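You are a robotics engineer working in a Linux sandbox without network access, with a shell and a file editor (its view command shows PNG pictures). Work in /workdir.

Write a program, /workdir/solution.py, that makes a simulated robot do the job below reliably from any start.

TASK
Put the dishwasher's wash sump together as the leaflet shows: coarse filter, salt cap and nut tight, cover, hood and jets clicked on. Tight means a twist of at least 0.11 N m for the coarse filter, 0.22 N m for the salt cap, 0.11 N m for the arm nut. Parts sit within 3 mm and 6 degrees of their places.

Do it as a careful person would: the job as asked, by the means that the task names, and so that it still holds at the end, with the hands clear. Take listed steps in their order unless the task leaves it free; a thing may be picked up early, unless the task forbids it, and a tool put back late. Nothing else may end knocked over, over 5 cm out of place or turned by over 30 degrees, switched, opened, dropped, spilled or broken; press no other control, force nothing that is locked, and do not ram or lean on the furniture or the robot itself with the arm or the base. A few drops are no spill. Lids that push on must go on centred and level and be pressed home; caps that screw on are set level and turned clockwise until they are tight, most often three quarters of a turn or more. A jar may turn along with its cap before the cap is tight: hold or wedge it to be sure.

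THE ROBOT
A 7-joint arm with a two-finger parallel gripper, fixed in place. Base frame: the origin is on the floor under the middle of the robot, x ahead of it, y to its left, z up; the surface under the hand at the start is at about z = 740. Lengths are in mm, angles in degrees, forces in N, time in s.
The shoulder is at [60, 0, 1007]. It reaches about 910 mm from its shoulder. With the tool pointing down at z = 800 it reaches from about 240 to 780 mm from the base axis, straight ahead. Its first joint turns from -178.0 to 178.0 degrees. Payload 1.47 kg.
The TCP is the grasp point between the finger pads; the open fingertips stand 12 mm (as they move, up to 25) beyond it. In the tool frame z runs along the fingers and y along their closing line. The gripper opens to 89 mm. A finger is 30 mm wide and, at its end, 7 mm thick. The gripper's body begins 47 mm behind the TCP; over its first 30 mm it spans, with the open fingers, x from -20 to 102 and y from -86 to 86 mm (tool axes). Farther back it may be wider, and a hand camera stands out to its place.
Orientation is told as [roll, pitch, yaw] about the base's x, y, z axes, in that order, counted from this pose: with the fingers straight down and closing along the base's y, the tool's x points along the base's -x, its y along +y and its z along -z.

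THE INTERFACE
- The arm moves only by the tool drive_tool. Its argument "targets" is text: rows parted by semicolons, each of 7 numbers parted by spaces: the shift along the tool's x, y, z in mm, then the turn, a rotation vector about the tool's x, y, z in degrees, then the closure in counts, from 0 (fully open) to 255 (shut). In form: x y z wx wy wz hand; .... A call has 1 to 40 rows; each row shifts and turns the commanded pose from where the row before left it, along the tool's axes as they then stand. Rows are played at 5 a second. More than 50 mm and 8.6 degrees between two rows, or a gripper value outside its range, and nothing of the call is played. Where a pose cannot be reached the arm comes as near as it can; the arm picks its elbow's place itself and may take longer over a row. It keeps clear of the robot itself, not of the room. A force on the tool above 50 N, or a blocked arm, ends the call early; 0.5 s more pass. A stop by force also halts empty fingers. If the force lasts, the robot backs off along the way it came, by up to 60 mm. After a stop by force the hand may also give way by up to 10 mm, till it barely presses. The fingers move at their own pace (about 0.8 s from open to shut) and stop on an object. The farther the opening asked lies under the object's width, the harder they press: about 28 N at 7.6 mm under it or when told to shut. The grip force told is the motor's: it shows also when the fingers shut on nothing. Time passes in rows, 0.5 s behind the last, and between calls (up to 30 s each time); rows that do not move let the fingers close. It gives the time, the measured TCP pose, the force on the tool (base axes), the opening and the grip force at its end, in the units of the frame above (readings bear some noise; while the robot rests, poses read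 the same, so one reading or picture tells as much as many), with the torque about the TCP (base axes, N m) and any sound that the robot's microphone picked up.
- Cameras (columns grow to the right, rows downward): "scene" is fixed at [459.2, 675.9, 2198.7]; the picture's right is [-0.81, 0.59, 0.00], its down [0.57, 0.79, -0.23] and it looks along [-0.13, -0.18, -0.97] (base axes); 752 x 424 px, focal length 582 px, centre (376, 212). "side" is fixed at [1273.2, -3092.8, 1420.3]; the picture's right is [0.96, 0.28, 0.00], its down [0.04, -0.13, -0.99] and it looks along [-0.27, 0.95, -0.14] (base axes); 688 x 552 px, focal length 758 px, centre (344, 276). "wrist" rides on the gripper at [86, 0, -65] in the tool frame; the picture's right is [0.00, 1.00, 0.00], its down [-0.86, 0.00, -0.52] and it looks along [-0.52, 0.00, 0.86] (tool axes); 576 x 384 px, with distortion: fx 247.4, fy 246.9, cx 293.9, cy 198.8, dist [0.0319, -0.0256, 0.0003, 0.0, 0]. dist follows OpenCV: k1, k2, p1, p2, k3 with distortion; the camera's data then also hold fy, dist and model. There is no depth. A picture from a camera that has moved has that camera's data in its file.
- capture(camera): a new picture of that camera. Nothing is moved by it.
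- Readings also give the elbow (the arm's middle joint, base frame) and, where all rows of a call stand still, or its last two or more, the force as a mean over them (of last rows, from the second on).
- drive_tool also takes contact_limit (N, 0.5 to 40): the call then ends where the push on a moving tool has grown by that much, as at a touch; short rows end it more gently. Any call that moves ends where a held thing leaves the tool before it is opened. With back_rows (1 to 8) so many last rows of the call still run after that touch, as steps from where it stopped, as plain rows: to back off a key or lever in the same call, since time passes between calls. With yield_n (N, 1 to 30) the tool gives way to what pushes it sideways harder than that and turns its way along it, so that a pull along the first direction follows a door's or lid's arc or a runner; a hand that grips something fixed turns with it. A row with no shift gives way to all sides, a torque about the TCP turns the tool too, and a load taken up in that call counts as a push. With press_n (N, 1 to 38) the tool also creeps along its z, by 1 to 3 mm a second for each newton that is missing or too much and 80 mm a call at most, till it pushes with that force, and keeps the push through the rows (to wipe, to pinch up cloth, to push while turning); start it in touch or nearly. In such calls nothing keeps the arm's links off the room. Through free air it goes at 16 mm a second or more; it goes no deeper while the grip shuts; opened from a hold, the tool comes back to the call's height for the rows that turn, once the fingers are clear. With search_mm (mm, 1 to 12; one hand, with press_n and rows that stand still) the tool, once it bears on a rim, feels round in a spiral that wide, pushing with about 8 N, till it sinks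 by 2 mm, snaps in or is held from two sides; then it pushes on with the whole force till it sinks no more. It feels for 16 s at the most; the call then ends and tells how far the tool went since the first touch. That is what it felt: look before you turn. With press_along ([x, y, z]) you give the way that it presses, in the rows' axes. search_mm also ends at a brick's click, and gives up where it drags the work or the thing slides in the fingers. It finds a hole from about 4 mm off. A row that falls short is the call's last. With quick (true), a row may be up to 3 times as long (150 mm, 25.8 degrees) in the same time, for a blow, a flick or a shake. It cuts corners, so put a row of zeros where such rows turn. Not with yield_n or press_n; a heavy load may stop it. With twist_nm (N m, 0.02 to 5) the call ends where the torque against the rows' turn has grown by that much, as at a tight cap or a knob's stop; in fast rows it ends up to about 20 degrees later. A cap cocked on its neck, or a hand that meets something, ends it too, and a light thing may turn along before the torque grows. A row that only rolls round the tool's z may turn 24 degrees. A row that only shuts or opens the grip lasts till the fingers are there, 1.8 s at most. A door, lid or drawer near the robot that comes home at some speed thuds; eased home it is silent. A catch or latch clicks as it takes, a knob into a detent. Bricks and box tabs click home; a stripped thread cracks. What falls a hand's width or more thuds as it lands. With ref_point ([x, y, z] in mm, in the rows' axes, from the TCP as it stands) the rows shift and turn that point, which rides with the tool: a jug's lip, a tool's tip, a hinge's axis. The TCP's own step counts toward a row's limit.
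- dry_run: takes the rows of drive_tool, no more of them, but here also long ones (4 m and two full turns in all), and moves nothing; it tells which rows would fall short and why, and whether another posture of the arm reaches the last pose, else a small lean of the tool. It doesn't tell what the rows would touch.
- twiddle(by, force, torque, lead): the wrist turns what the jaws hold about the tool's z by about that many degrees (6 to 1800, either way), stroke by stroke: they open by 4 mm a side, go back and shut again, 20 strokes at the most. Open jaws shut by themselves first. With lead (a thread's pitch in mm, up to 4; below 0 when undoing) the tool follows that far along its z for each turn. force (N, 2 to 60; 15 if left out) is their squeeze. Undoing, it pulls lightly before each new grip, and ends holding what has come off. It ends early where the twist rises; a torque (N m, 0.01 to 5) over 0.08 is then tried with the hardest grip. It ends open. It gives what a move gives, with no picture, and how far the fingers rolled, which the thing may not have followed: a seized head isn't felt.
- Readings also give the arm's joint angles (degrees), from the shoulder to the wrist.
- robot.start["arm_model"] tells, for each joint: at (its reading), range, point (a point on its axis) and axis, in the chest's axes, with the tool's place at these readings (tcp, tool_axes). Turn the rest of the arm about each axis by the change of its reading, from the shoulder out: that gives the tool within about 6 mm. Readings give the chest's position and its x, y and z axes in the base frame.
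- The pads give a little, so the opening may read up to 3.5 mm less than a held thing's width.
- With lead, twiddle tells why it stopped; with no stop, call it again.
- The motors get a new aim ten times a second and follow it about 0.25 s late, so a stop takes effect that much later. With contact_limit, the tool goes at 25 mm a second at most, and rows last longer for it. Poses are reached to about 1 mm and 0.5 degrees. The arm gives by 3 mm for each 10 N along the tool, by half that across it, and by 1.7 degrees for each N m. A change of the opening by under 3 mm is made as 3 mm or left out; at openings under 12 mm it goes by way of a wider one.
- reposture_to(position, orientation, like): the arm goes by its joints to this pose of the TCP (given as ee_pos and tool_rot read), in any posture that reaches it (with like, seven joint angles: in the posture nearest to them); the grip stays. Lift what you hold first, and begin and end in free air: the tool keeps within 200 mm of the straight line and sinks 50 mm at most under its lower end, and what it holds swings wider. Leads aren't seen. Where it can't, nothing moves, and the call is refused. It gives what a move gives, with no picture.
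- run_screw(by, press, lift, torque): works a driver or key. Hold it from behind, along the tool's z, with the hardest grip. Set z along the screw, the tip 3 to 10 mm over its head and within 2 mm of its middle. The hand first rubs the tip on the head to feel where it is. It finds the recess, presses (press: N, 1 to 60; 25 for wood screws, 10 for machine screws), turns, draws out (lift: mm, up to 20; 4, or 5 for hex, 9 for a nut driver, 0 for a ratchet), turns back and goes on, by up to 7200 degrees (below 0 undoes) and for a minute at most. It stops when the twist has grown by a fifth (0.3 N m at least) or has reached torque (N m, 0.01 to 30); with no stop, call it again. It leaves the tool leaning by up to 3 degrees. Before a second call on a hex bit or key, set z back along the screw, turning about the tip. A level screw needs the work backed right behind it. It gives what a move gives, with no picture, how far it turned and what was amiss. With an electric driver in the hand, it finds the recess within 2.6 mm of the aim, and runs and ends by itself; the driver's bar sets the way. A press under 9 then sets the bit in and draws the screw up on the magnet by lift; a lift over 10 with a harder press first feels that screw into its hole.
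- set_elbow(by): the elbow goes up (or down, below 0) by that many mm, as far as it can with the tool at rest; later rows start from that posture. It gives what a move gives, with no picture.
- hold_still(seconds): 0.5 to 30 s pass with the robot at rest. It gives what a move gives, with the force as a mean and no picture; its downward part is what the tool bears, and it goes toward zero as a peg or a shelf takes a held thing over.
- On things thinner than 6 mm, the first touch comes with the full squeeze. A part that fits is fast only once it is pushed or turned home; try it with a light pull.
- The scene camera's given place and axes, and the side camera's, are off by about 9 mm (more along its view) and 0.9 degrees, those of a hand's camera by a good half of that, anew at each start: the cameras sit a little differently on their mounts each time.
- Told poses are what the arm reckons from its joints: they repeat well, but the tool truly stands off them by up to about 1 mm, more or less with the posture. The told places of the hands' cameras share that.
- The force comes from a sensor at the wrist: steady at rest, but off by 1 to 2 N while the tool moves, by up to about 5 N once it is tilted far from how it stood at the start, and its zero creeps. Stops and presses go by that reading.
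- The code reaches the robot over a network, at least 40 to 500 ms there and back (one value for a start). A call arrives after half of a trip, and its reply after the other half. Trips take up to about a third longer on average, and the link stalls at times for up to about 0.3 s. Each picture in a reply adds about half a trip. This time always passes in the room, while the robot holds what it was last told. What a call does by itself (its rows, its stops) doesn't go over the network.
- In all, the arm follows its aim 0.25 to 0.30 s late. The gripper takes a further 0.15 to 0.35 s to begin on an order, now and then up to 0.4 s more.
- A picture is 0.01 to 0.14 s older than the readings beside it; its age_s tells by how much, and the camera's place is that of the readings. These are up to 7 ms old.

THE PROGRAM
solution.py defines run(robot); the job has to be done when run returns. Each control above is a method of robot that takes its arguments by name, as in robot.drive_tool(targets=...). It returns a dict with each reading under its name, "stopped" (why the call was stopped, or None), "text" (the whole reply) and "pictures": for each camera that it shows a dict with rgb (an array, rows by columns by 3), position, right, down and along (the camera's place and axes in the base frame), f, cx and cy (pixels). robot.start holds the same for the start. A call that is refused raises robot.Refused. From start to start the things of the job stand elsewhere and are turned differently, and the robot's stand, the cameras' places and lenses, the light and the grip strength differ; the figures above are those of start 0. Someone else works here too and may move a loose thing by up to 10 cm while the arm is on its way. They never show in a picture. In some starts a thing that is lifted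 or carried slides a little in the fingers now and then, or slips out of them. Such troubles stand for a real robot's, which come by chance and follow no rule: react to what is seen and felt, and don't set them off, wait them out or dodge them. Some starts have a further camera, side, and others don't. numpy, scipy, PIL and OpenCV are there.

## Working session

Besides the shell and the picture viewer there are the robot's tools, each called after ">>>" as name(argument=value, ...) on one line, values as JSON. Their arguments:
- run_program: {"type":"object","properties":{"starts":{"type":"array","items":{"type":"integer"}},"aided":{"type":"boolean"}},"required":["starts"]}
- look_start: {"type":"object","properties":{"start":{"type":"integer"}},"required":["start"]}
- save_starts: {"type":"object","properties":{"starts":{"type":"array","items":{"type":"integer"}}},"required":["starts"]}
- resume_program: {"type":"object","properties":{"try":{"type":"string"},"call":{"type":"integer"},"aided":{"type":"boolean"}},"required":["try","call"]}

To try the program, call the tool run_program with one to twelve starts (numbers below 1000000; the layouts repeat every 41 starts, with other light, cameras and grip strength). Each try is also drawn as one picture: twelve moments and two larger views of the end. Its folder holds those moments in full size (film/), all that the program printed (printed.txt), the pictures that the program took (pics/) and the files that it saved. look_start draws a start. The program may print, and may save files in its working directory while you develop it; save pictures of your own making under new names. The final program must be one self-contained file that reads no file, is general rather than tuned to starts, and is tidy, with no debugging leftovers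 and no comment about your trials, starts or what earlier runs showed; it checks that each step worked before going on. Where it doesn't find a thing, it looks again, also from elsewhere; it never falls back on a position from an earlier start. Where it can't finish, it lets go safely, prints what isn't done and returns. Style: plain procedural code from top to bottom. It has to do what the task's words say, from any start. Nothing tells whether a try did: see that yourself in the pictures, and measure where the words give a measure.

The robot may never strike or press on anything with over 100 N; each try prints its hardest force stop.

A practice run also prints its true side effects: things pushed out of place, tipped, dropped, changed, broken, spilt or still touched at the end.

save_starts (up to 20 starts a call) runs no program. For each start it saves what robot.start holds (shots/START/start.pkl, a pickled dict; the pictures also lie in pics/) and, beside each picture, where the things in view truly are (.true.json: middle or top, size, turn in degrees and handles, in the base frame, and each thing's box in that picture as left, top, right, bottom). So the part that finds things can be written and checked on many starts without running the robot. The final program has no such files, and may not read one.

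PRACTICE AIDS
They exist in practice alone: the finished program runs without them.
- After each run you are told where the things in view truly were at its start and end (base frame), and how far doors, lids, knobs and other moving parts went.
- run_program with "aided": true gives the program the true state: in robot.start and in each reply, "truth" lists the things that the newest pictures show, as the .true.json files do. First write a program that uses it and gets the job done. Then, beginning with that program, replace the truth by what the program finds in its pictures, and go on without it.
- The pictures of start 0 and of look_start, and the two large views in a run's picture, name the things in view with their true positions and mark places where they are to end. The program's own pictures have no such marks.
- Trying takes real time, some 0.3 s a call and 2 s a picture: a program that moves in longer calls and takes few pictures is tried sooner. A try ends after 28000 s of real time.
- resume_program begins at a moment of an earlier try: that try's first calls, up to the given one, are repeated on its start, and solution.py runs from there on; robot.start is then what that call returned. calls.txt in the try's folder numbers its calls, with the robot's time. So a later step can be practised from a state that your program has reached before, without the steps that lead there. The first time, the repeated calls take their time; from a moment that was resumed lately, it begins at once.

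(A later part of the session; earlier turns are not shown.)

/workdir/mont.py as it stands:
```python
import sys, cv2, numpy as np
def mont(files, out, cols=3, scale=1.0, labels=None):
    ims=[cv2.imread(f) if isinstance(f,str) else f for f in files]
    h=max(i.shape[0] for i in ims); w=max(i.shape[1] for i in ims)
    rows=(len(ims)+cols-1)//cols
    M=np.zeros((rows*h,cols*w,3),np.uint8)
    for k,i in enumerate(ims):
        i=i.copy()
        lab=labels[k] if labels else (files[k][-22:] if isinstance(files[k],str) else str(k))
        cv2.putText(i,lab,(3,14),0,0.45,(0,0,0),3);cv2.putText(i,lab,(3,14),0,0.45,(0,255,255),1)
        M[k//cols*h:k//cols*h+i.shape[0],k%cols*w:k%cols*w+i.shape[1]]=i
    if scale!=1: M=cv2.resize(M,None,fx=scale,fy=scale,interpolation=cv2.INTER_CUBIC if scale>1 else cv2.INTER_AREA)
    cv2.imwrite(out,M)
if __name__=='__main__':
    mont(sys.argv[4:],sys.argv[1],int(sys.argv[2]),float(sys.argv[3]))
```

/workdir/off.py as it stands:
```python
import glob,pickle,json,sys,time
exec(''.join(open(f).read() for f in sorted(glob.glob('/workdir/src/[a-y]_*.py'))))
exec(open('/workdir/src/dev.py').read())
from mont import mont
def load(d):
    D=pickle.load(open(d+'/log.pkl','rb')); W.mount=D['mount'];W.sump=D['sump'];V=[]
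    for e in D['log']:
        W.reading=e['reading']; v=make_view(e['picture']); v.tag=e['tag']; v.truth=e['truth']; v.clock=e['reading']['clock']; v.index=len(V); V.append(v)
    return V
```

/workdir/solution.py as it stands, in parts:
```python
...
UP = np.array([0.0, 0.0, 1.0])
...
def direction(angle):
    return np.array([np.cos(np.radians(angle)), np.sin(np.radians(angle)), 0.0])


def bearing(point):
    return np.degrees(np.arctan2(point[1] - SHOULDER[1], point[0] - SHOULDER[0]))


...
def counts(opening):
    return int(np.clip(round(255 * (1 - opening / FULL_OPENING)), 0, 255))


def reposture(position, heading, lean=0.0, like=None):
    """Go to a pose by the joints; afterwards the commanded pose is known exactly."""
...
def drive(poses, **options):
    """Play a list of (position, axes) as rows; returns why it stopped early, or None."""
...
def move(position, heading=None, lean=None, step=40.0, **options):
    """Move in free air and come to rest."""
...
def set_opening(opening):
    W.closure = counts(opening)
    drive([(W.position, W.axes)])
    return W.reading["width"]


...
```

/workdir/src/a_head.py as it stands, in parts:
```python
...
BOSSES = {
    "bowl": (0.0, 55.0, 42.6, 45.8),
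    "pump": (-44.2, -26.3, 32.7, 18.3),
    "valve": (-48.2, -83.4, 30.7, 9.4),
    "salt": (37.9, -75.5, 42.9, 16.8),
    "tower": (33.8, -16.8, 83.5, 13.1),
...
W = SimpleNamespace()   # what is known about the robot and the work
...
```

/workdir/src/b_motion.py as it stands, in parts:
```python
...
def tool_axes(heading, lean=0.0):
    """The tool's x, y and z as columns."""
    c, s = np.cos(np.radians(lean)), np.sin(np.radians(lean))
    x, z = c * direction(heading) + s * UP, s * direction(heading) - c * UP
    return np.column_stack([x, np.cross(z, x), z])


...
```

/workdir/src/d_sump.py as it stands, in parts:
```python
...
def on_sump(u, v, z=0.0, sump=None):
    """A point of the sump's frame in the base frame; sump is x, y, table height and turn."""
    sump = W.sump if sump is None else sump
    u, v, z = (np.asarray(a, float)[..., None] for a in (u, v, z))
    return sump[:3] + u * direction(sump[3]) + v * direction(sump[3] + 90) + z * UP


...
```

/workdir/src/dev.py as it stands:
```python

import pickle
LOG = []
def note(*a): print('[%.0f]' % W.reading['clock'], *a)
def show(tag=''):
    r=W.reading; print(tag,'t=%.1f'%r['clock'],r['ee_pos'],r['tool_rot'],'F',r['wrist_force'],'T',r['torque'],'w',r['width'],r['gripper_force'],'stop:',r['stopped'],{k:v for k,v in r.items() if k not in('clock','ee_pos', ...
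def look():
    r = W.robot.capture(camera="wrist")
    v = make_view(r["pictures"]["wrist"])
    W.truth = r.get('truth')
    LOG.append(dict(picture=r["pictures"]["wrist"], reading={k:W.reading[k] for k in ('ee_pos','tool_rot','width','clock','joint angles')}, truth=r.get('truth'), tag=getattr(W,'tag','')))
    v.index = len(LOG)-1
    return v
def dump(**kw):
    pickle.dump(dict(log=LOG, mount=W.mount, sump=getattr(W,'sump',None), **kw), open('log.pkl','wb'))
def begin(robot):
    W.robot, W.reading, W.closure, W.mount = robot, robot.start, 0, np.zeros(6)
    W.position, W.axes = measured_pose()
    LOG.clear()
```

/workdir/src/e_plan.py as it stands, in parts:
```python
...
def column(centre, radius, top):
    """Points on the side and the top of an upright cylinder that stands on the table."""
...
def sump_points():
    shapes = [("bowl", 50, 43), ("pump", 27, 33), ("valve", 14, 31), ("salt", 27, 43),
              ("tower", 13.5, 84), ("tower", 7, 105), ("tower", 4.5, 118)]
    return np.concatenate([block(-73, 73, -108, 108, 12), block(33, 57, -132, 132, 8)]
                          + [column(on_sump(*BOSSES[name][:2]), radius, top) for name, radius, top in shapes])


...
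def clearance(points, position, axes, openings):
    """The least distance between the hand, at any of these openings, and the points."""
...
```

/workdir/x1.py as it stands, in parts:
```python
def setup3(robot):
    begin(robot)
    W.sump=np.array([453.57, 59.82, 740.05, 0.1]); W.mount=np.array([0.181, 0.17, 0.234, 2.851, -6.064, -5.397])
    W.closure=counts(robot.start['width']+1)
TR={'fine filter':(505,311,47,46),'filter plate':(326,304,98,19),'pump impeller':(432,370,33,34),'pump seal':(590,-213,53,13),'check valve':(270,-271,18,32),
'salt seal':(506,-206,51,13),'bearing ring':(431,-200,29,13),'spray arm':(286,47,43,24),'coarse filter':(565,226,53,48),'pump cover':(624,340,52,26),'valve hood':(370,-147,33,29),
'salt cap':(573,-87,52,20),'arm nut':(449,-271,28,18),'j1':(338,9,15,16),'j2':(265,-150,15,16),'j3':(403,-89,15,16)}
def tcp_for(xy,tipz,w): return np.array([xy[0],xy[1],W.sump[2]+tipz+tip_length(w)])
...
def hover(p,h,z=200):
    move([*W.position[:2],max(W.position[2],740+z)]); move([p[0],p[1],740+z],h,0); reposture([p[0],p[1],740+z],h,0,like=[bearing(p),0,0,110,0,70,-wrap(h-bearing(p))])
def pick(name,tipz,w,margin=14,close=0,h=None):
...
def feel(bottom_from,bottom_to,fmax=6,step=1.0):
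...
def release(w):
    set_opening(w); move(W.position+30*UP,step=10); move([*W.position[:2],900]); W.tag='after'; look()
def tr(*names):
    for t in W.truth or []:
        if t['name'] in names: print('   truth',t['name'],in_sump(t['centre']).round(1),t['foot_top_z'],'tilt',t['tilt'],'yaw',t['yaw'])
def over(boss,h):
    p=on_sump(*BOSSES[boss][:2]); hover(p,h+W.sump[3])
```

```bash
cd /workdir && head -12 runs/009_start3/printed.txt; cat > sh.py <<'E'
import sys,pickle,cv2
from mont import mont
d=sys.argv[1]; D=pickle.load(open(d+'/log.pkl','rb'))['log']
sel=sys.argv[2] if len(sys.argv)>2 else ''
idx=[i for i,e in enumerate(D) if any(s in e['tag'] for s in sel.split(','))] if not sel[:1].isdigit() else eval('list(range(%s))'%sel.replace(':',',')) if ':' in sel else [int(x) for x in sel.split(',')]
idx=[i for i in idx if i<len(D)]
full=len(sys.argv)>3
ims=[D[i]['picture']['rgb'][...,::-1].copy() if full else D[i]['picture']['rgb'][110:384,150:440,::-1].copy() for i in idx]
mont(ims,'v/a.png',3 if full else 6,1.0,['%d %s'%(i,D[i]['tag']) for i in idx])
E
python sh.py runs/009_start3
```

```text
[4] fine filter heading 35.0 clear 12.0
grip fine filter t=16.7 [505.1, 311.1, 793.6] [0.0, 0.1, -145.1] F [-0.6, 0.3, 0.1] T [-0.03, -0.08, 0.0] w 47.3 27.9 stop: None {'mean force': [-0.49, 0.34, 0.03]}
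25.7:0,-0,0.2 24.6:0,-0,0.0 22.4:0,0,0.0 20.1:0,0,0.1 18.2:0,0,0.0 15.8:0,-0,0.3 13.7:-0,0,0.2 12.3:0,-0,0.5 12.2:-1,-1,4.7 12.2:-4,-2,9.3 None
   truth fine filter [ 0.5 54.2 35. ] [752.0, 798.0] tilt 0 yaw 25.0
[46] filter plate heading 49.0 clear 12.0
grip filter plate t=59.3 [326.3, 304.3, 770.2] [0.1, 0.1, -131.2] F [-0.6, 0.6, 3.0] T [-0.1, -0.12, 0.0] w 55.1 27.4 stop: None {'mean force': [-0.66, 0.58, 2.88]}
57.6:0,0,-0.1 56.4:-0,-0,-0.1 54.1:0,-0,-0.3 52.0:0,-0,-0.4 49.7:0,-0,-0.3 47.7:0,-0,-0.2 46.6:-0,-0,-0.3 43.9:0,-0,-0.4 42.1:-0,-0,-0.2 39.8:-0,-0,-0.2 39.5:0,-0,1.9 39.6:-3,-3,9.7 None
   truth fine filter [ 0.5 54.2 35. ] [752.0, 798.0] tilt 0 yaw 25.0
   truth filter plate [ 0.5 54.2 48. ] [779.0, 798.0] tilt 0 yaw 1.0
[91] coarse filter heading 164.0 clear 10.6
grip coarse filter t=103.2 [565.5, 226.1, 800.7] [-0.1, 0.1, -16.0] F [-0.1, -0.1, 0.4] T [0.01, -0.02, 0.01] w 53.6 27.2 stop: None {'mean force': [-0.12, -0.05, 0.31]}
61.3:-0,0,-0.1 60.3:-0,0,-0.1 57.9:0,0,-0.2 55.8:-0,0,-0.2 53.6:-0,0,-0.3 51.7:0,-0,-0.3 49.5:0,0,-0.5 48.3:0,-0,-0.3 45.9:0,0,-0.2 43.3:-0,0,-0.3 42.3:-0,-0,-0.3 40.1:-0,0,-0.1 38.2:-0,0,-0.1 36.1:-0,0,-0.2 33.8:-0,-0,0.0 31.9:-0,-0,-0.2 29.9:0,0,-0.1 27.7:0,0,-0.2 26.7:-2,-2,2.9 26.7:-5,-3,7.9 None
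```

View /workdir/v/a.png

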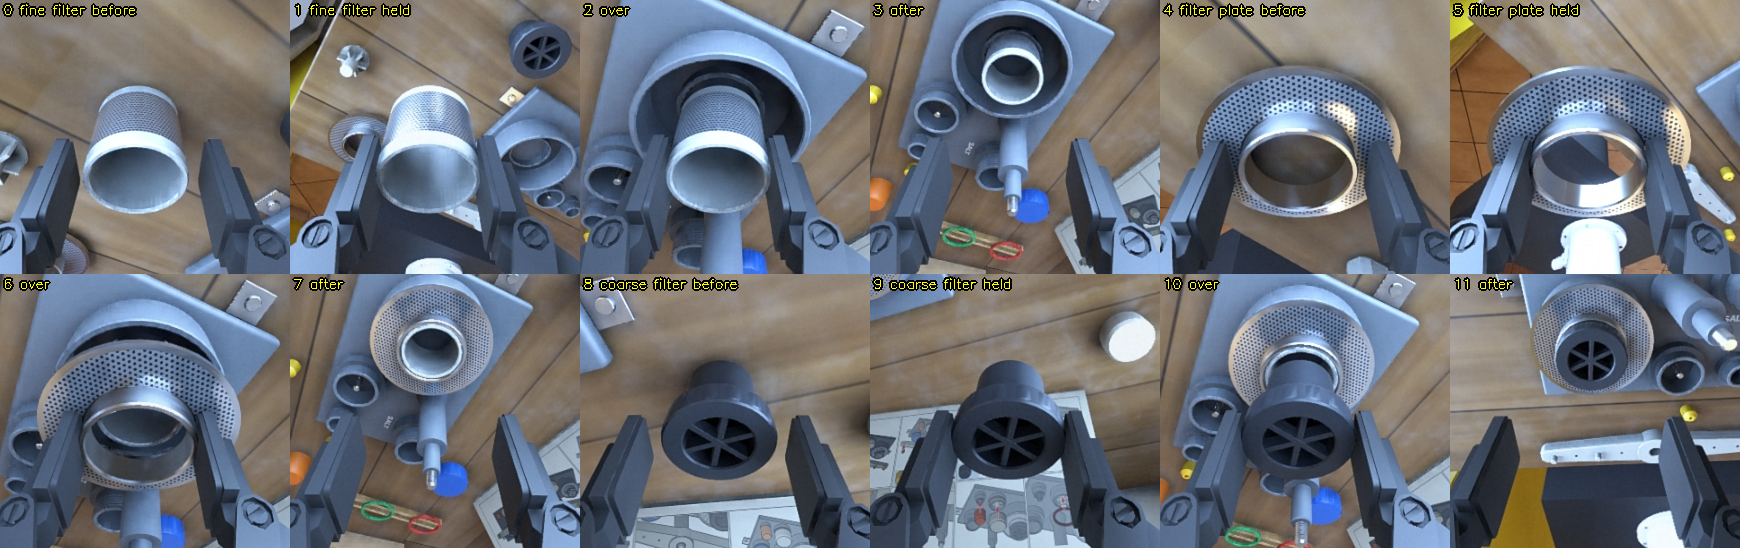

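```bash
cd /workdir && tail -3 runs/009_start3/calls.txt; cat > x2.py <<'E'
def place_headings():
    base=[sump_points(),column(on_sump(0,55),49,46),column(on_sump(0,55),28,70)]
    for name,boss,tipz,w,extra in (('valve','valve',34,11,[]),('impeller','pump',36,15,[]),('seal','pump',24,53,[]),('hood','valve',26,33,[]),('cover','pump',34,52,[column(on_sump(*BOSSES['valve'][:2]),17,45)]),('salt seal','salt',30,51,[column(on_sump(*BOSSES['valve'][:2]),17,45),column(on_sump(*BOSSES['pump'][:2]),26,53)]),('salt cap','salt',37,52,[column(on_sump(*BOSSES['valve'][:2]),17,45),column(on_sump(*BOSSES['pump'][:2]),26,53)])):
        p=tcp_for(on_sump(*BOSSES[boss][:2]),tipz,w); pts=np.concatenate(base+extra); pts=pts[np.linalg.norm(pts[:,:2]-p[:2],axis=1)>(28 if w>20 and boss!='valve' else 0)]
        print(name,' '.join('%d:%.0f'%(h,clearance(pts,p,tool_axes(h+W.sump[3]),[w,w+9])) for h in range(-180,180,10)))
E
cat > t.py <<'E'
exec(open('off.py').read());exec(open('x1.py').read());exec(open('x2.py').read())
W.sump=np.array([453.57, 59.82, 740.05, 0.1]);place_headings()
E
python t.py
```

```text
105 169.7 s drive_tool
106 171.1 s drive_tool
107 171.3 s capture
valve -180:3 -170:3 -160:3 -150:3 -140:3 -130:3 -120:3 -110:3 -100:3 -90:3 -80:3 -70:3 -60:3 -50:3 -40:3 -30:3 -20:3 -10:3 0:3 10:-5 20:-6 30:-2 40:-1 50:-3 60:-8 70:-2 80:3 90:3 100:3 110:3 120:3 130:3 140:3 150:3 160:3 170:3
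impeller -180:3 -170:3 -160:3 -150:3 -140:3 -130:3 -120:3 -110:3 -100:3 -90:3 -80:3 -70:3 -60:3 -50:3 -40:1 -30:-9 -20:-10 -10:-10 0:-10 10:-9 20:-10 30:-10 40:-10 50:-3 60:3 70:3 80:3 90:3 100:3 110:3 120:3 130:3 140:3 150:3 160:3 170:3
seal -180:2 -170:3 -160:2 -150:5 -140:11 -130:7 -120:5 -110:2 -100:-3 -90:-4 -80:-4 -70:-4 -60:-2 -50:-1 -40:-3 -30:-12 -20:-21 -10:-25 0:-14 10:-11 20:-22 30:-25 40:-14 50:-5 60:4 70:2 80:-3 90:-4 100:-4 110:-4 120:-2 130:-1 140:-3 150:-2 160:-2 170:-1
hood -180:2 -170:0 -160:-1 -150:0 -140:2 -130:3 -120:3 -110:3 -100:3 -90:3 -80:3 -70:3 -60:3 -50:2 -40:0 -30:-1 -20:-0 -10:2 0:2 10:-7 20:-7 30:-4 40:-2 50:-5 60:-8 70:-4 80:3 90:3 100:3 110:3 120:3 130:2 140:0 150:-1 160:-0 170:2
cover -180:-0 -170:-0 -160:0 -150:2 -140:8 -130:14 -120:15 -110:6 -100:-1 -90:-1 -80:-1 -70:-3 -60:3 -50:1 -40:-1 -30:-9 -20:-14 -10:-14 0:-14 10:-9 20:-14 30:-14 40:-14 50:-3 60:4 70:6 80:-1 90:-1 100:-1 110:-3 120:3 130:1 140:-1 150:-1 160:-1 170:-0
salt seal -180:-18 -170:-17 -160:-10 -150:-4 -140:1 -130:9 -120:12 -110:12 -100:13 -90:13 -80:13 -70:13 -60:12 -50:12 -40:8 -30:1 -20:-4 -10:-13 0:-18 10:-17 20:-10 30:-5 40:-9 50:-16 60:-18 70:-18 80:-18 90:-9 100:-11 110:-18 120:-18 130:-18 140:-14 150:-8 160:-5 170:-13
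salt cap -180:-17 -170:-17 -160:-10 -150:-4 -140:4 -130:12 -120:17 -110:19 -100:19 -90:20 -80:20 -70:19 -60:19 -50:16 -40:11 -30:2 -20:-4 -10:-11 0:-17 10:-17 20:-10 30:-4 40:-9 50:-11 60:-11 70:-11 80:-11 90:-9 100:-11 110:-11 120:-11 130:-11 140:-11 150:-8 160:-4 170:-11
```

```bash
cd /workdir && cat > e7.py <<'E'
def run(robot):
    setup3(robot)
    for n in ('fine filter','filter plate','coarse filter'): TR.pop(n)
    try:
        pick('check valve',22,11); over('valve',-110); feel(36,0,step=2); release(22); tr('check valve')
        pick('pump impeller',23,15); over('pump',-120); feel(38,0,step=2); release(26); tr('pump impeller')
        p=tcp_for(TR['pump seal'],7,53); W.closure=counts(66); hover(p,-5+0*bearing(p)); move(p+25*UP); move(p,step=5,contact_limit=5)
        for w in (58,54.5,51,47.5):
            set_opening(w); drive([(W.position,W.axes)]*3); show('w=%g'%w); W.tag='seal %g'%w; look()
        move(p+25*UP,step=8); show(); W.tag='seal up'; look(); tr('pump seal')
    finally: dump()
E
cat src/[a-e]_*.py src/dev.py x1.py e7.py > solution.py
```

```text
(no output)
```

>>> resume_program(try="009_start3", call=106, aided=true)

```text
start 3: the program ran to its end; ended at 298 s after 90 calls; force stops 0; side effects: none; picture: runs/010_start3/film.png
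truly, at the start (base frame, mm): fine filter middle [505.0, 311.0, 763.0], turned -55.0 degrees; filter plate middle [326.0, 304.0, 749.0], turned -65.0 degrees; pump impeller middle [432.0, 370.0, 757.0], turned -79.0 degrees; pump seal middle [590.0, -213.0, 751.0], turned -95.0 degrees; check valve middle [270.0, -271.0, 756.0], turned -31.0 degrees; salt seal middle [506.0, -206.0, 751.0], turned -95.0 degrees; bearing ring middle [431.0, -200.0, 751.0], turned -95.0 degrees; spray arm middle [286.0, 47.0, 752.0], turned -88.0 degrees; coarse filter middle [565.0, 226.0, 764.0], turned -146.0 degrees; pump cover middle [624.0, 340.0, 753.0], turned 133.0 degrees; valve hood middle [370.0, -147.0, 754.0], turned -148.0 degrees; salt cap middle [573.0, -87.0, 750.0], turned -105.0 degrees; arm nut middle [449.0, -271.0, 749.0], turned 22.0 degrees; spray jet middle [338.0, 9.0, 748.0], turned 106.0 degrees; spray jet middle [265.0, -150.0, 748.0], turned -167.0 degrees; spray jet middle [403.0, -89.0, 748.0], turned -168.0 degrees
truly, at the end (base frame, mm): fine filter middle [454.0, 114.0, 775.0], turned 25.0 degrees; filter plate middle [454.0, 114.0, 788.0], turned 1.0 degrees; pump seal middle [590.0, -213.0, 751.0], turned -95.0 degrees; salt seal middle [506.0, -206.0, 751.0], turned -95.0 degrees; bearing ring middle [431.0, -200.0, 751.0], turned -95.0 degrees; spray arm middle [286.0, 47.0, 752.0], turned -88.0 degrees; coarse filter middle [453.0, 114.0, 786.0], turned 174.0 degrees; pump cover middle [624.0, 340.0, 753.0], turned 133.0 degrees; valve hood middle [370.0, -147.0, 754.0], turned -148.0 degrees; salt cap middle [573.0, -87.0, 750.0], turned -105.0 degrees; ring rest middle [511.0, -206.0, 744.0], turned -95.0 degrees; plate hoop middle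 [578.0, -370.0, 798.0], turned 0.0 degrees; plate hoop middle [544.0, -370.0, 798.0], turned 0.0 degrees; plate hoop middle [510.0, -370.0, 798.0], turned 0.0 degrees; hoop packing middle [493.0, -370.0, 754.0], turned -90.0 degrees; plate hoop middle [476.0, -370.0, 798.0], turned 0.0 degrees
[171] check valve heading -52.0 clear 12.0
grip check valve t=184.5 [270.1, -271.4, 787.1] [-0.1, 0.0, 127.7] F [-0.2, 0.4, 0.2] T [-0.05, -0.02, 0.0] w 11.6 27.4 stop: None {'mean force': [-0.15, 0.36, 0.19]}
33.8:0,-0,0.2 31.5:0,0,0.1 30.0:0,-0,0.2 27.9:0,0,0.3 25.8:0,-0,0.4 23.8:0,0,0.4 22.5:0,0,0.3 20.4:0,0,0.4 18.5:0,0,-0.1 16.4:0,0,-0.1 14.2:0,0,0.1 12.3:0,-0,0.0 11.9:-1,0,4.3 11.6:-3,0,10.1 None
   truth check valve [-47.7 -83.7  28. ] [752.0, 784.0] tilt 0 yaw -88.0
[218] pump impeller heading 45.0 clear 12.0
grip pump impeller t=233.7 [432.0, 370.0, 788.0] [0.0, -0.1, -135.1] F [-0.1, 0.2, 0.4] T [-0.01, -0.02, 0.01] w 13.6 27.9 stop: None {'mean force': [-0.14, 0.23, 0.42]}
36.4:0,0,0.2 34.2:0,0,0.2 32.4:-0,0,0.3 30.2:0,0,0.2 28.2:0,0,0.0 26.1:0,0,-0.3 24.0:0,0,0.0 22.1:0,0,-0.1 19.7:0,0,0.1 17.7:-0,0,0.0 16.8:-0,0,0.1 14.6:-0,0,0.1 12.5:0,0,0.2 11.6:-1,2,3.6 11.5:-3,2,8.3 None
   truth pump impeller [-44.6 -26.7  29. ] [752.0, 786.0] tilt 0 yaw 117.0
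w=58 t=286.1 [590.1, -212.8, 769.2] [-0.3, -0.1, 174.8] F [0.1, 0.2, 0.2] T [-0.02, 0.0, 0.0] w 58.9 0.1 stop: None {'mean force': [0.1, 0.23, 0.17]}
w=54.5 t=289.2 [590.1, -212.8, 769.2] [-0.3, -0.1, 174.8] F [0.1, 0.3, 0.2] T [-0.04, 0.01, 0.0] w 54.8 0.2 stop: None {'mean force': [0.08, 0.25, 0.16]}
w=51 t=292.4 [590.1, -212.8, 769.2] [-0.3, -0.1, 174.8] F [-0.1, 0.4, 0.6] T [-0.04, 0.01, 0.0] w 51.3 0.3 stop: None {'mean force': [0.08, 0.24, 0.2]}
w=47.5 t=295.1 [590.1, -212.8, 769.2] [-0.3, -0.1, 174.8] F [0.1, 0.2, 0.3] T [-0.02, 0.0, 0.0] w 47.6 0.6 stop: None {'mean force': [0.09, 0.17, 0.42]}
 t=297.2 [590.0, -212.8, 794.5] [-0.3, -0.1, 174.8] F [0.2, 0.3, -0.1] T [-0.04, 0.03, 0.0] w 46.7 0.0 stop: None {}
   truth pump seal [ 136.  -273.1   11. ] [749.0, 753.0] tilt 0 yaw -95.0
```

```bash
cd /workdir && python sh.py runs/010_start3
```

```text
(no output)
```

View /workdir/v/a.png

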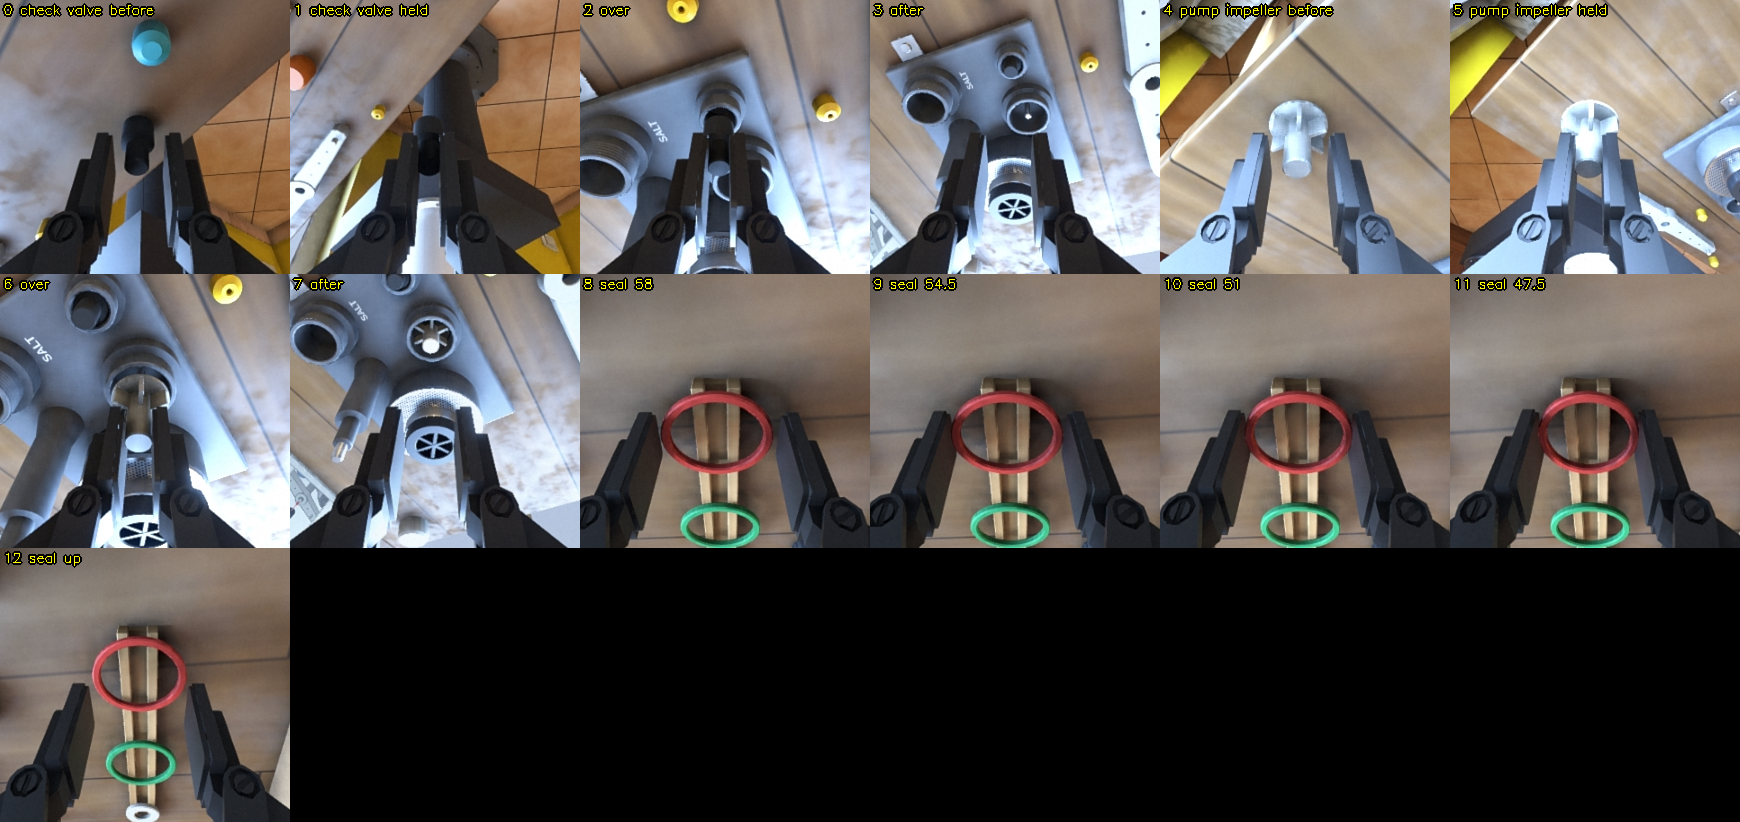

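```bash
cd /workdir && tail -24 runs/010_start3/calls.txt | tr '\n' ';'; cat > e8.py <<'E'
def run(robot):
    setup3(robot)
    try:
        c=np.array([590,-213,0.]); h=-5
        p=tcp_for(c,6,45); W.closure=counts(62); reposture(p+30*UP,h); move(p,step=5,contact_limit=5)
        for w in (42,):
            set_opening(w); drive([(W.position,W.axes)]*3); show('w=%g'%w); W.tag='seal %g'%w; look()
        move(p+25*UP,step=8); show(); W.tag='seal up'; look(); tr('pump seal')
        move(p,step=5); set_opening(62); move(p+30*UP); look(); tr('pump seal')
        c=np.array([*[t['centre'] for t in W.truth if t['name']=='pump seal'][0]],float)
        p=tcp_for(c+24.3*tool_axes(h)[:,1],8,5); W.closure=counts(18); move(p+30*UP); move(p,step=5,contact_limit=5); show('down'); W.tag='wall open'; look()
        set_opening(0); drive([(W.position,W.axes)]*3); show('wall'); W.tag='wall shut'; look()
        move(p+25*UP,step=8); show(); W.tag='seal up'; look(); tr('pump seal')
        move(p+125*UP,step=30); show(); W.tag='seal up'; look(); tr('pump seal')
        move(p,step=10); set_opening(18); move(p+30*UP); look(); tr('pump seal')
        c=np.array([*[t['centre'] for t in W.truth if t['name']=='pump seal'][0]],float)
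        A=tool_axes(h,35); c[2]=751
        p=c+24.3*A[:,1]+11*A[:,0]-(24.8-4)*A[:,2]; move(p+30*UP,h,35); move(p,step=5,contact_limit=5); show('down'); W.tag='lean open'; look()
        set_opening(0); drive([(W.position,W.axes)]*3); show('lean'); W.tag='lean shut'; look()
        move(p+25*UP,step=8); show(); W.tag='seal up'; look(); tr('pump seal')
        move(p+125*UP,step=30); show(); W.tag='seal up'; look(); tr('pump seal')
    finally: dump()
E
cat src/[a-e]_*.py src/dev.py x1.py e8.py > solution.py
```

```text
173 266.9 s drive_tool;174 268.7 s drive_tool;175 270.5 s drive_tool;176 271.8 s drive_tool;177 272.0 s capture;178 273.5 s drive_tool;179 277.6 s drive_tool;180 278.9 s reposture_to;181 280.6 s drive_tool;182 282.8 s drive_tool;183 284.5 s drive_tool;184 286.1 s drive_tool;185 286.2 s capture;186 287.9 s drive_tool;187 289.2 s drive_tool;188 289.4 s capture;189 291.0 s drive_tool;190 292.4 s drive_tool;191 292.6 s capture;192 293.8 s drive_tool;193 295.1 s drive_tool;194 295.3 s capture;195 297.2 s drive_tool;196 297.4 s capture;
```

>>> resume_program(try="010_start3", call=181, aided=true)

```text
start 3: the program ran to its end; ended at 325 s after 35 calls; force stops 0; side effects: sump pump seal is still touched; picture: runs/011_start3/film.png
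truly, at the start (base frame, mm): fine filter middle [505.0, 311.0, 763.0], turned -55.0 degrees; filter plate middle [326.0, 304.0, 749.0], turned -65.0 degrees; pump impeller middle [432.0, 370.0, 757.0], turned -79.0 degrees; pump seal middle [590.0, -213.0, 751.0], turned -95.0 degrees; check valve middle [270.0, -271.0, 756.0], turned -31.0 degrees; salt seal middle [506.0, -206.0, 751.0], turned -95.0 degrees; bearing ring middle [431.0, -200.0, 751.0], turned -95.0 degrees; spray arm middle [286.0, 47.0, 752.0], turned -88.0 degrees; coarse filter middle [565.0, 226.0, 764.0], turned -146.0 degrees; pump cover middle [624.0, 340.0, 753.0], turned 133.0 degrees; valve hood middle [370.0, -147.0, 754.0], turned -148.0 degrees; salt cap middle [573.0, -87.0, 750.0], turned -105.0 degrees; arm nut middle [449.0, -271.0, 749.0], turned 22.0 degrees; spray jet middle [338.0, 9.0, 748.0], turned 106.0 degrees; spray jet middle [265.0, -150.0, 748.0], turned -167.0 degrees; spray jet middle [403.0, -89.0, 748.0], turned -168.0 degrees
truly, at the end (base frame, mm): filter plate middle [454.0, 114.0, 788.0], turned 1.0 degrees; pump seal middle [591.0, -217.0, 877.0], turned -94.0 degrees; salt seal middle [507.0, -206.0, 751.0], turned -94.0 degrees; bearing ring middle [433.0, -200.0, 751.0], turned -94.0 degrees; spray arm middle [286.0, 47.0, 752.0], turned -88.0 degrees; coarse filter middle [453.0, 114.0, 786.0], turned 174.0 degrees; pump cover middle [624.0, 340.0, 753.0], turned 133.0 degrees; valve hood middle [370.0, -147.0, 754.0], turned -148.0 degrees; salt cap middle [573.0, -87.0, 750.0], turned -105.0 degrees; plate hoop middle [578.0, -370.0, 798.0], turned 0.0 degrees; plate hoop middle [544.0, -370.0, 798.0], turned 0.0 degrees; ring rest middle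 [512.0, -206.0, 744.0], turned -94.0 degrees; plate hoop middle [510.0, -370.0, 798.0], turned 0.0 degrees; plate hoop middle [476.0, -370.0, 798.0], turned 0.0 degrees; plate hoop middle [442.0, -370.0, 798.0], turned 0.0 degrees; hoop packing middle [493.0, -370.0, 754.0], turned -90.0 degrees
w=42 t=286.9 [589.9, -212.8, 769.3] [-0.3, -0.1, 174.8] F [0.0, 0.2, -0.1] T [-0.02, -0.01, 0.01] w 42.0 1.4 stop: None {'mean force': [0.1, 0.36, 0.11]}
 t=288.9 [590.1, -212.9, 794.5] [-0.3, -0.1, 174.8] F [0.4, 0.3, -0.2] T [-0.03, 0.06, 0.0] w 41.5 0.0 stop: None {}
   truth pump seal [ 136.  -274.1   11. ] [749.0, 753.0] tilt 0 yaw -95.0
   truth pump seal [ 138.  -274.1   11. ] [749.0, 753.0] tilt 0 yaw -95.0
down t=298.8 [590.2, -238.4, 773.9] [-0.2, 0.1, 175.2] F [-0.1, 0.4, 0.5] T [-0.03, 0.01, 0.02] w 18.3 0.0 stop: stopped in row 8: the force on the tool changed by as much as was asked; the commanded pose now lies on the row's line, as far along as the tool got {'stopped in row 8': "the force on the tool changed by as much as was asked; the commanded pose now lies on the row's line, as far along as the tool got"}
wall t=301.8 [590.2, -238.4, 774.0] [-0.2, 0.1, 175.2] F [0.0, 0.5, -0.2] T [-0.06, 0.0, 0.01] w 0.0 20.1 stop: None {'mean force': [-0.03, 0.37, -0.2]}
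 t=303.7 [589.6, -238.0, 797.3] [-0.1, 0.1, 175.2] F [0.3, 0.2, -0.1] T [-0.03, 0.04, 0.0] w 0.0 19.6 stop: None {}
   truth pump seal [ 136.9 -278.1   11. ] [749.0, 753.0] tilt 0 yaw -94.0
 t=305.7 [589.2, -238.1, 897.5] [-0.1, 0.1, 175.2] F [0.2, 0.1, -0.2] T [-0.01, 0.04, 0.01] w 0.0 19.9 stop: None {}
   truth pump seal [ 136.9 -278.1   11. ] [749.0, 753.0] tilt 0 yaw -94.0
   truth pump seal [ 136.9 -277.1   11. ] [749.0, 753.0] tilt 0 yaw -94.0
down t=316.9 [585.7, -240.5, 774.0] [0.0, 34.8, 174.9] F [0.4, 0.3, 0.1] T [-0.02, 0.06, -0.01] w 18.0 0.1 stop: None {}
lean t=320.1 [585.9, -240.7, 774.1] [0.0, 34.8, 174.9] F [0.4, 0.3, 0.0] T [-0.03, 0.06, -0.02] w 4.3 25.9 stop: None {'mean force': [0.46, 0.26, 0.1]}
 t=322.1 [585.6, -240.3, 799.1] [0.0, 34.8, 174.9] F [0.4, 0.2, 0.0] T [-0.01, 0.05, -0.02] w 4.3 25.7 stop: None {}
   truth pump seal [ 136.9 -277.1   37. ] [774.0, 779.0] tilt 2 yaw -94.0
 t=324.2 [585.6, -240.8, 899.2] [0.0, 34.8, 174.9] F [0.2, 0.1, -0.2] T [0.0, 0.01, -0.02] w 4.3 26.2 stop: None {}
   truth pump seal [ 136.9 -277.1  136. ] [874.0, 879.0] tilt 2 yaw -94.0
```

```bash
cd /workdir && python sh.py runs/011_start3
```

```text
(no output)
```

View /workdir/v/a.png

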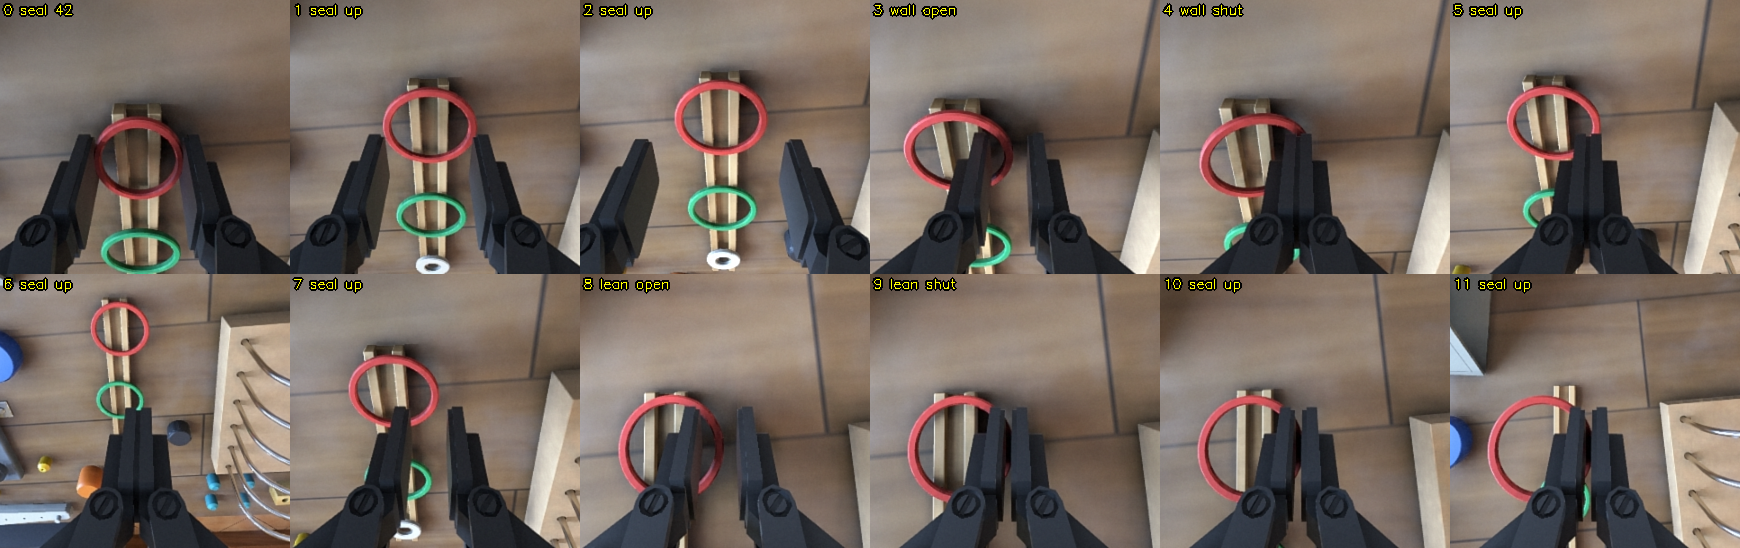

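```bash
cd /workdir && tail -2 runs/011_start3/calls.txt | tr '\n' ';'; cat > e9.py <<'E'
def run(robot):
    setup3(robot); W.closure=255
    for n in ('fine filter','filter plate','coarse filter','check valve','pump impeller','pump seal'): TR.pop(n)
    try:
        h=0; off=3.3*direction(h)+24.2*direction(h+90)-22.7*UP
        c=on_sump(*BOSSES['pump'][:3]); move([*W.position[:2],950]); move(c-off+120*UP,h,35); reposture(c-off+60*UP,h,35); W.tag='ring over'; look(); tr('pump seal')
        move(c-off+12*UP,step=10); look(); tr('pump seal')
        move(c-off+2*UP,step=1.5,contact_limit=2); show('down'); look(); tr('pump seal')
        set_opening(10); show('open'); W.tag='ring open'; look(); tr('pump seal')
        move(W.position+30*UP,step=8); look(); tr('pump seal','pump impeller')
        move(W.position+100*UP); move(W.position,0,0)
        pick('valve hood',10,33); over('valve',-110); feel(46,0,step=2,fmax=30); show(); release(44); tr('valve hood','check valve')
        pick('pump cover',8,52); over('pump',-125); feel(48,0,step=2,fmax=30); show(); release(62); tr('pump cover','pump seal')
    finally: dump()
E
cat src/[a-e]_*.py src/dev.py x1.py e9.py > solution.py
```

```text
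215 324.2 s drive_tool;216 324.4 s capture;
```

>>> resume_program(try="011_start3", call=215, aided=true)

```text
start 3: the program ran to its end; ended at 461 s after 95 calls; force stops 0; side effects: none; picture: runs/012_start3/film.png
truly, at the start (base frame, mm): fine filter middle [505.0, 311.0, 763.0], turned -55.0 degrees; filter plate middle [326.0, 304.0, 749.0], turned -65.0 degrees; pump impeller middle [432.0, 370.0, 757.0], turned -79.0 degrees; pump seal middle [590.0, -213.0, 751.0], turned -95.0 degrees; check valve middle [270.0, -271.0, 756.0], turned -31.0 degrees; salt seal middle [506.0, -206.0, 751.0], turned -95.0 degrees; bearing ring middle [431.0, -200.0, 751.0], turned -95.0 degrees; spray arm middle [286.0, 47.0, 752.0], turned -88.0 degrees; coarse filter middle [565.0, 226.0, 764.0], turned -146.0 degrees; pump cover middle [624.0, 340.0, 753.0], turned 133.0 degrees; valve hood middle [370.0, -147.0, 754.0], turned -148.0 degrees; salt cap middle [573.0, -87.0, 750.0], turned -105.0 degrees; arm nut middle [449.0, -271.0, 749.0], turned 22.0 degrees; spray jet middle [338.0, 9.0, 748.0], turned 106.0 degrees; spray jet middle [265.0, -150.0, 748.0], turned -167.0 degrees; spray jet middle [403.0, -89.0, 748.0], turned -168.0 degrees
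truly, at the end (base frame, mm): filter plate middle [454.0, 114.0, 788.0], turned 1.0 degrees; pump seal middle [409.0, 33.0, 764.0], turned -88.0 degrees; salt seal middle [507.0, -206.0, 751.0], turned -94.0 degrees; spray arm middle [286.0, 47.0, 752.0], turned -88.0 degrees; coarse filter middle [453.0, 114.0, 786.0], turned 174.0 degrees; pump cover middle [409.0, 33.0, 779.0], turned -146.0 degrees; valve hood middle [405.0, -24.0, 775.0], turned 128.0 degrees; salt cap middle [573.0, -87.0, 750.0], turned -105.0 degrees; spray jet middle [338.0, 9.0, 748.0], turned 106.0 degrees; spray jet middle [403.0, -89.0, 748.0], turned -168.0 degrees; ring rest middle [512.0, -206.0, 744.0], turned -94.0 degrees; sump leaflet middle [760.0, 65.0, 873.0], turned -97.0 degrees; plate hoop middle [408.0, -370.0, 798.0], turned 0.0 degrees; plate hoop middle [442.0, -370.0, 798.0], turned 0.0 degrees; plate hoop middle [476.0, -370.0, 798.0], turned 0.0 degrees; plate hoop middle [510.0, -370.0, 798.0], turned 0.0 degrees
ed pose now lies on the row's line, as far along as the tool got {'stopped in row 5': "the force on the tool changed by as much as was asked; the commanded pose now lies on the row's line, as far along as the tool got"}
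   truth pump seal [-44.6 -25.7  40. ] [777.0, 783.0] tilt 2 yaw -89.0
open t=336.2 [406.0, 9.6, 802.9] [0.0, 35.1, -179.9] F [0.3, 0.0, 0.2] T [0.01, 0.05, 0.0] w 9.9 0.1 stop: None {'mean force': [0.23, -0.04, 0.33]}
   truth pump seal [-44.6 -26.7  24. ] [762.0, 766.0] tilt 0 yaw -88.0
   truth pump impeller [-44.6 -26.7  29. ] [752.0, 786.0] tilt 0 yaw 117.0
   truth pump seal [-44.6 -26.7  24. ] [762.0, 766.0] tilt 0 yaw -88.0
[342] valve hood heading -25.0 clear 12.0
grip valve hood t=354.5 [370.4, -146.9, 775.1] [0.0, 0.0, 154.9] F [0.0, -0.1, 0.0] T [0.02, -0.01, 0.01] w 31.9 27.5 stop: None {'mean force': [0.08, -0.13, 0.0]}
43.7:0,0,0.2 42.0:0,-0,0.5 39.6:0,0,0.0 37.7:0,0,0.1 35.8:0,0,0.2 33.6:0,0,0.1 31.5:0,0,0.0 30.0:1,0,0.1 28.4:0,0,-0.1 26.3:0,0,0.0 24.0:0,0,-0.1 22.5:0,0,1.5 22.4:-2,0,5.9 22.3:-4,0,11.6 22.3:-7,1,17.3 22.2:-9,1,22.8 21.1:-12,1,27.0 w: [96.1, 10.0, 1302.1]
joints allow a turn about the tool's z of: [70.0, -280.0]
chest position: [-0.6, 0.0, 1007.0]
chest axes: [[1.0, 0.0, 0.0006], [0.0, 1.0, 0.0], [-0.0006, 0.0, 1.0]]
heard: snap 21.0:-13,1,31.8 None
 t=388.4 [405.3, -23.3, 795.9] [0.2, 0.1, 70.1] F [-13.2, 0.7, 31.6] T [0.08, 0.39, -0.03] w 31.9 27.4 stop: None {}
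   truth valve hood [-48.7 -83.7  35. ] [761.0, 790.0] tilt 0 yaw 128.0
[394] pump cover heading 151.0 clear -21.4
grip pump cover t=412.1 [623.7, 339.8, 770.5] [-0.2, -0.1, -28.8] F [0.4, 0.0, 0.1] T [0.0, 0.05, 0.0] w 51.6 27.3 stop: None {'mean force': [0.46, -0.02, 0.08]}
45.8:-0,-0,-0.1 43.6:-0,-0,0.2 41.6:-0,-0,-0.1 39.4:-0,-0,0.0 38.4:0,-0,-0.3 36.0:-0,0,-0.4 33.9:-0,0,-0.1 31.8:-0,0,-0.2 29.6:-0,0,-0.1 27.7:-1,0,0.8 27.5:-2,0,4.8 27.5:-4,0,7.7 27.4:-6,-0,13.1 27.2:-8,-0,18.0 25.6:-10,2,20.0 : [98.1, 10.1, 1302.1]
joints allow a turn about the tool's z of: [40.0, -300.0]
chest position: [-0.4, -0.1, 1007.0]
chest axes: [[1.0, 0.0, 0.0005], [0.0, 1.0, 0.0], [-0.0005, 0.0, 1.0]]
heard: snap 24.3:-9,2,21.9 23.1:-10,2,24.0 21.7:-10,1,25.1 19.8:-11,2,26.7 18.5:-11,3,28.1 17.7:-13,3,31.4 None
 t=455.4 [410.3, 35.4, 788.3] [0.1, -0.2, 55.4] F [-12.5, 2.9, 31.4] T [0.06, 0.33, 0.07] w 51.6 27.4 stop: None {}
   truth pump seal [-44.6 -26.7  24. ] [762.0, 766.0] tilt 0 yaw -88.0
   truth pump cover [-44.6 -26.7  39. ] [766.0, 792.0] tilt 0 yaw -146.0
```

```bash
cd /workdir && python sh.py runs/012_start3; head -12 runs/012_start3/printed.txt | cut -c1-250
```

```text
   truth pump seal [-44.6 -26.7  93. ] [830.0, 836.0] tilt 2 yaw -89.0
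   truth pump seal [-44.6 -26.7  45. ] [782.0, 788.0] tilt 2 yaw -89.0
down t=334.6 [406.0, 9.5, 802.9] [0.0, 35.1, -179.9] F [0.3, 0.0, 0.1] T [0.01, 0.05, 0.01] w 4.3 26.3 stop: stopped in row 5: the force on the tool changed by as much as was asked; the commanded pose now lies on the row's line, as far along as the t
   truth pump seal [-44.6 -25.7  40. ] [777.0, 783.0] tilt 2 yaw -89.0
open t=336.2 [406.0, 9.6, 802.9] [0.0, 35.1, -179.9] F [0.3, 0.0, 0.2] T [0.01, 0.05, 0.0] w 9.9 0.1 stop: None {'mean force': [0.23, -0.04, 0.33]}
   truth pump seal [-44.6 -26.7  24. ] [762.0, 766.0] tilt 0 yaw -88.0
   truth pump impeller [-44.6 -26.7  29. ] [752.0, 786.0] tilt 0 yaw 117.0
   truth pump seal [-44.6 -26.7  24. ] [762.0, 766.0] tilt 0 yaw -88.0
[342] valve hood heading -25.0 clear 12.0
grip valve hood t=354.5 [370.4, -146.9, 775.1] [0.0, 0.0, 154.9] F [0.0, -0.1, 0.0] T [0.02, -0.01, 0.01] w 31.9 27.5 stop: None {'mean force': [0.08, -0.13, 0.0]}
43.7:0,0,0.2 42.0:0,-0,0.5 39.6:0,0,0.0 37.7:0,0,0.1 35.8:0,0,0.2 33.6:0,0,0.1 31.5:0,0,0.0 30.0:1,0,0.1 28.4:0,0,-0.1 26.3:0,0,0.0 24.0:0,0,-0.1 22.5:0,0,1.5 22.4:-2,0,5.9 22.3:-4,0,11.6 22.3:-7,1,17.3 22.2:-9,1,22.8 21.1:-12,1,27.0 w: [96.1, 10.0, 
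joints allow a turn about the tool's z of: [70.0, -280.0]
```

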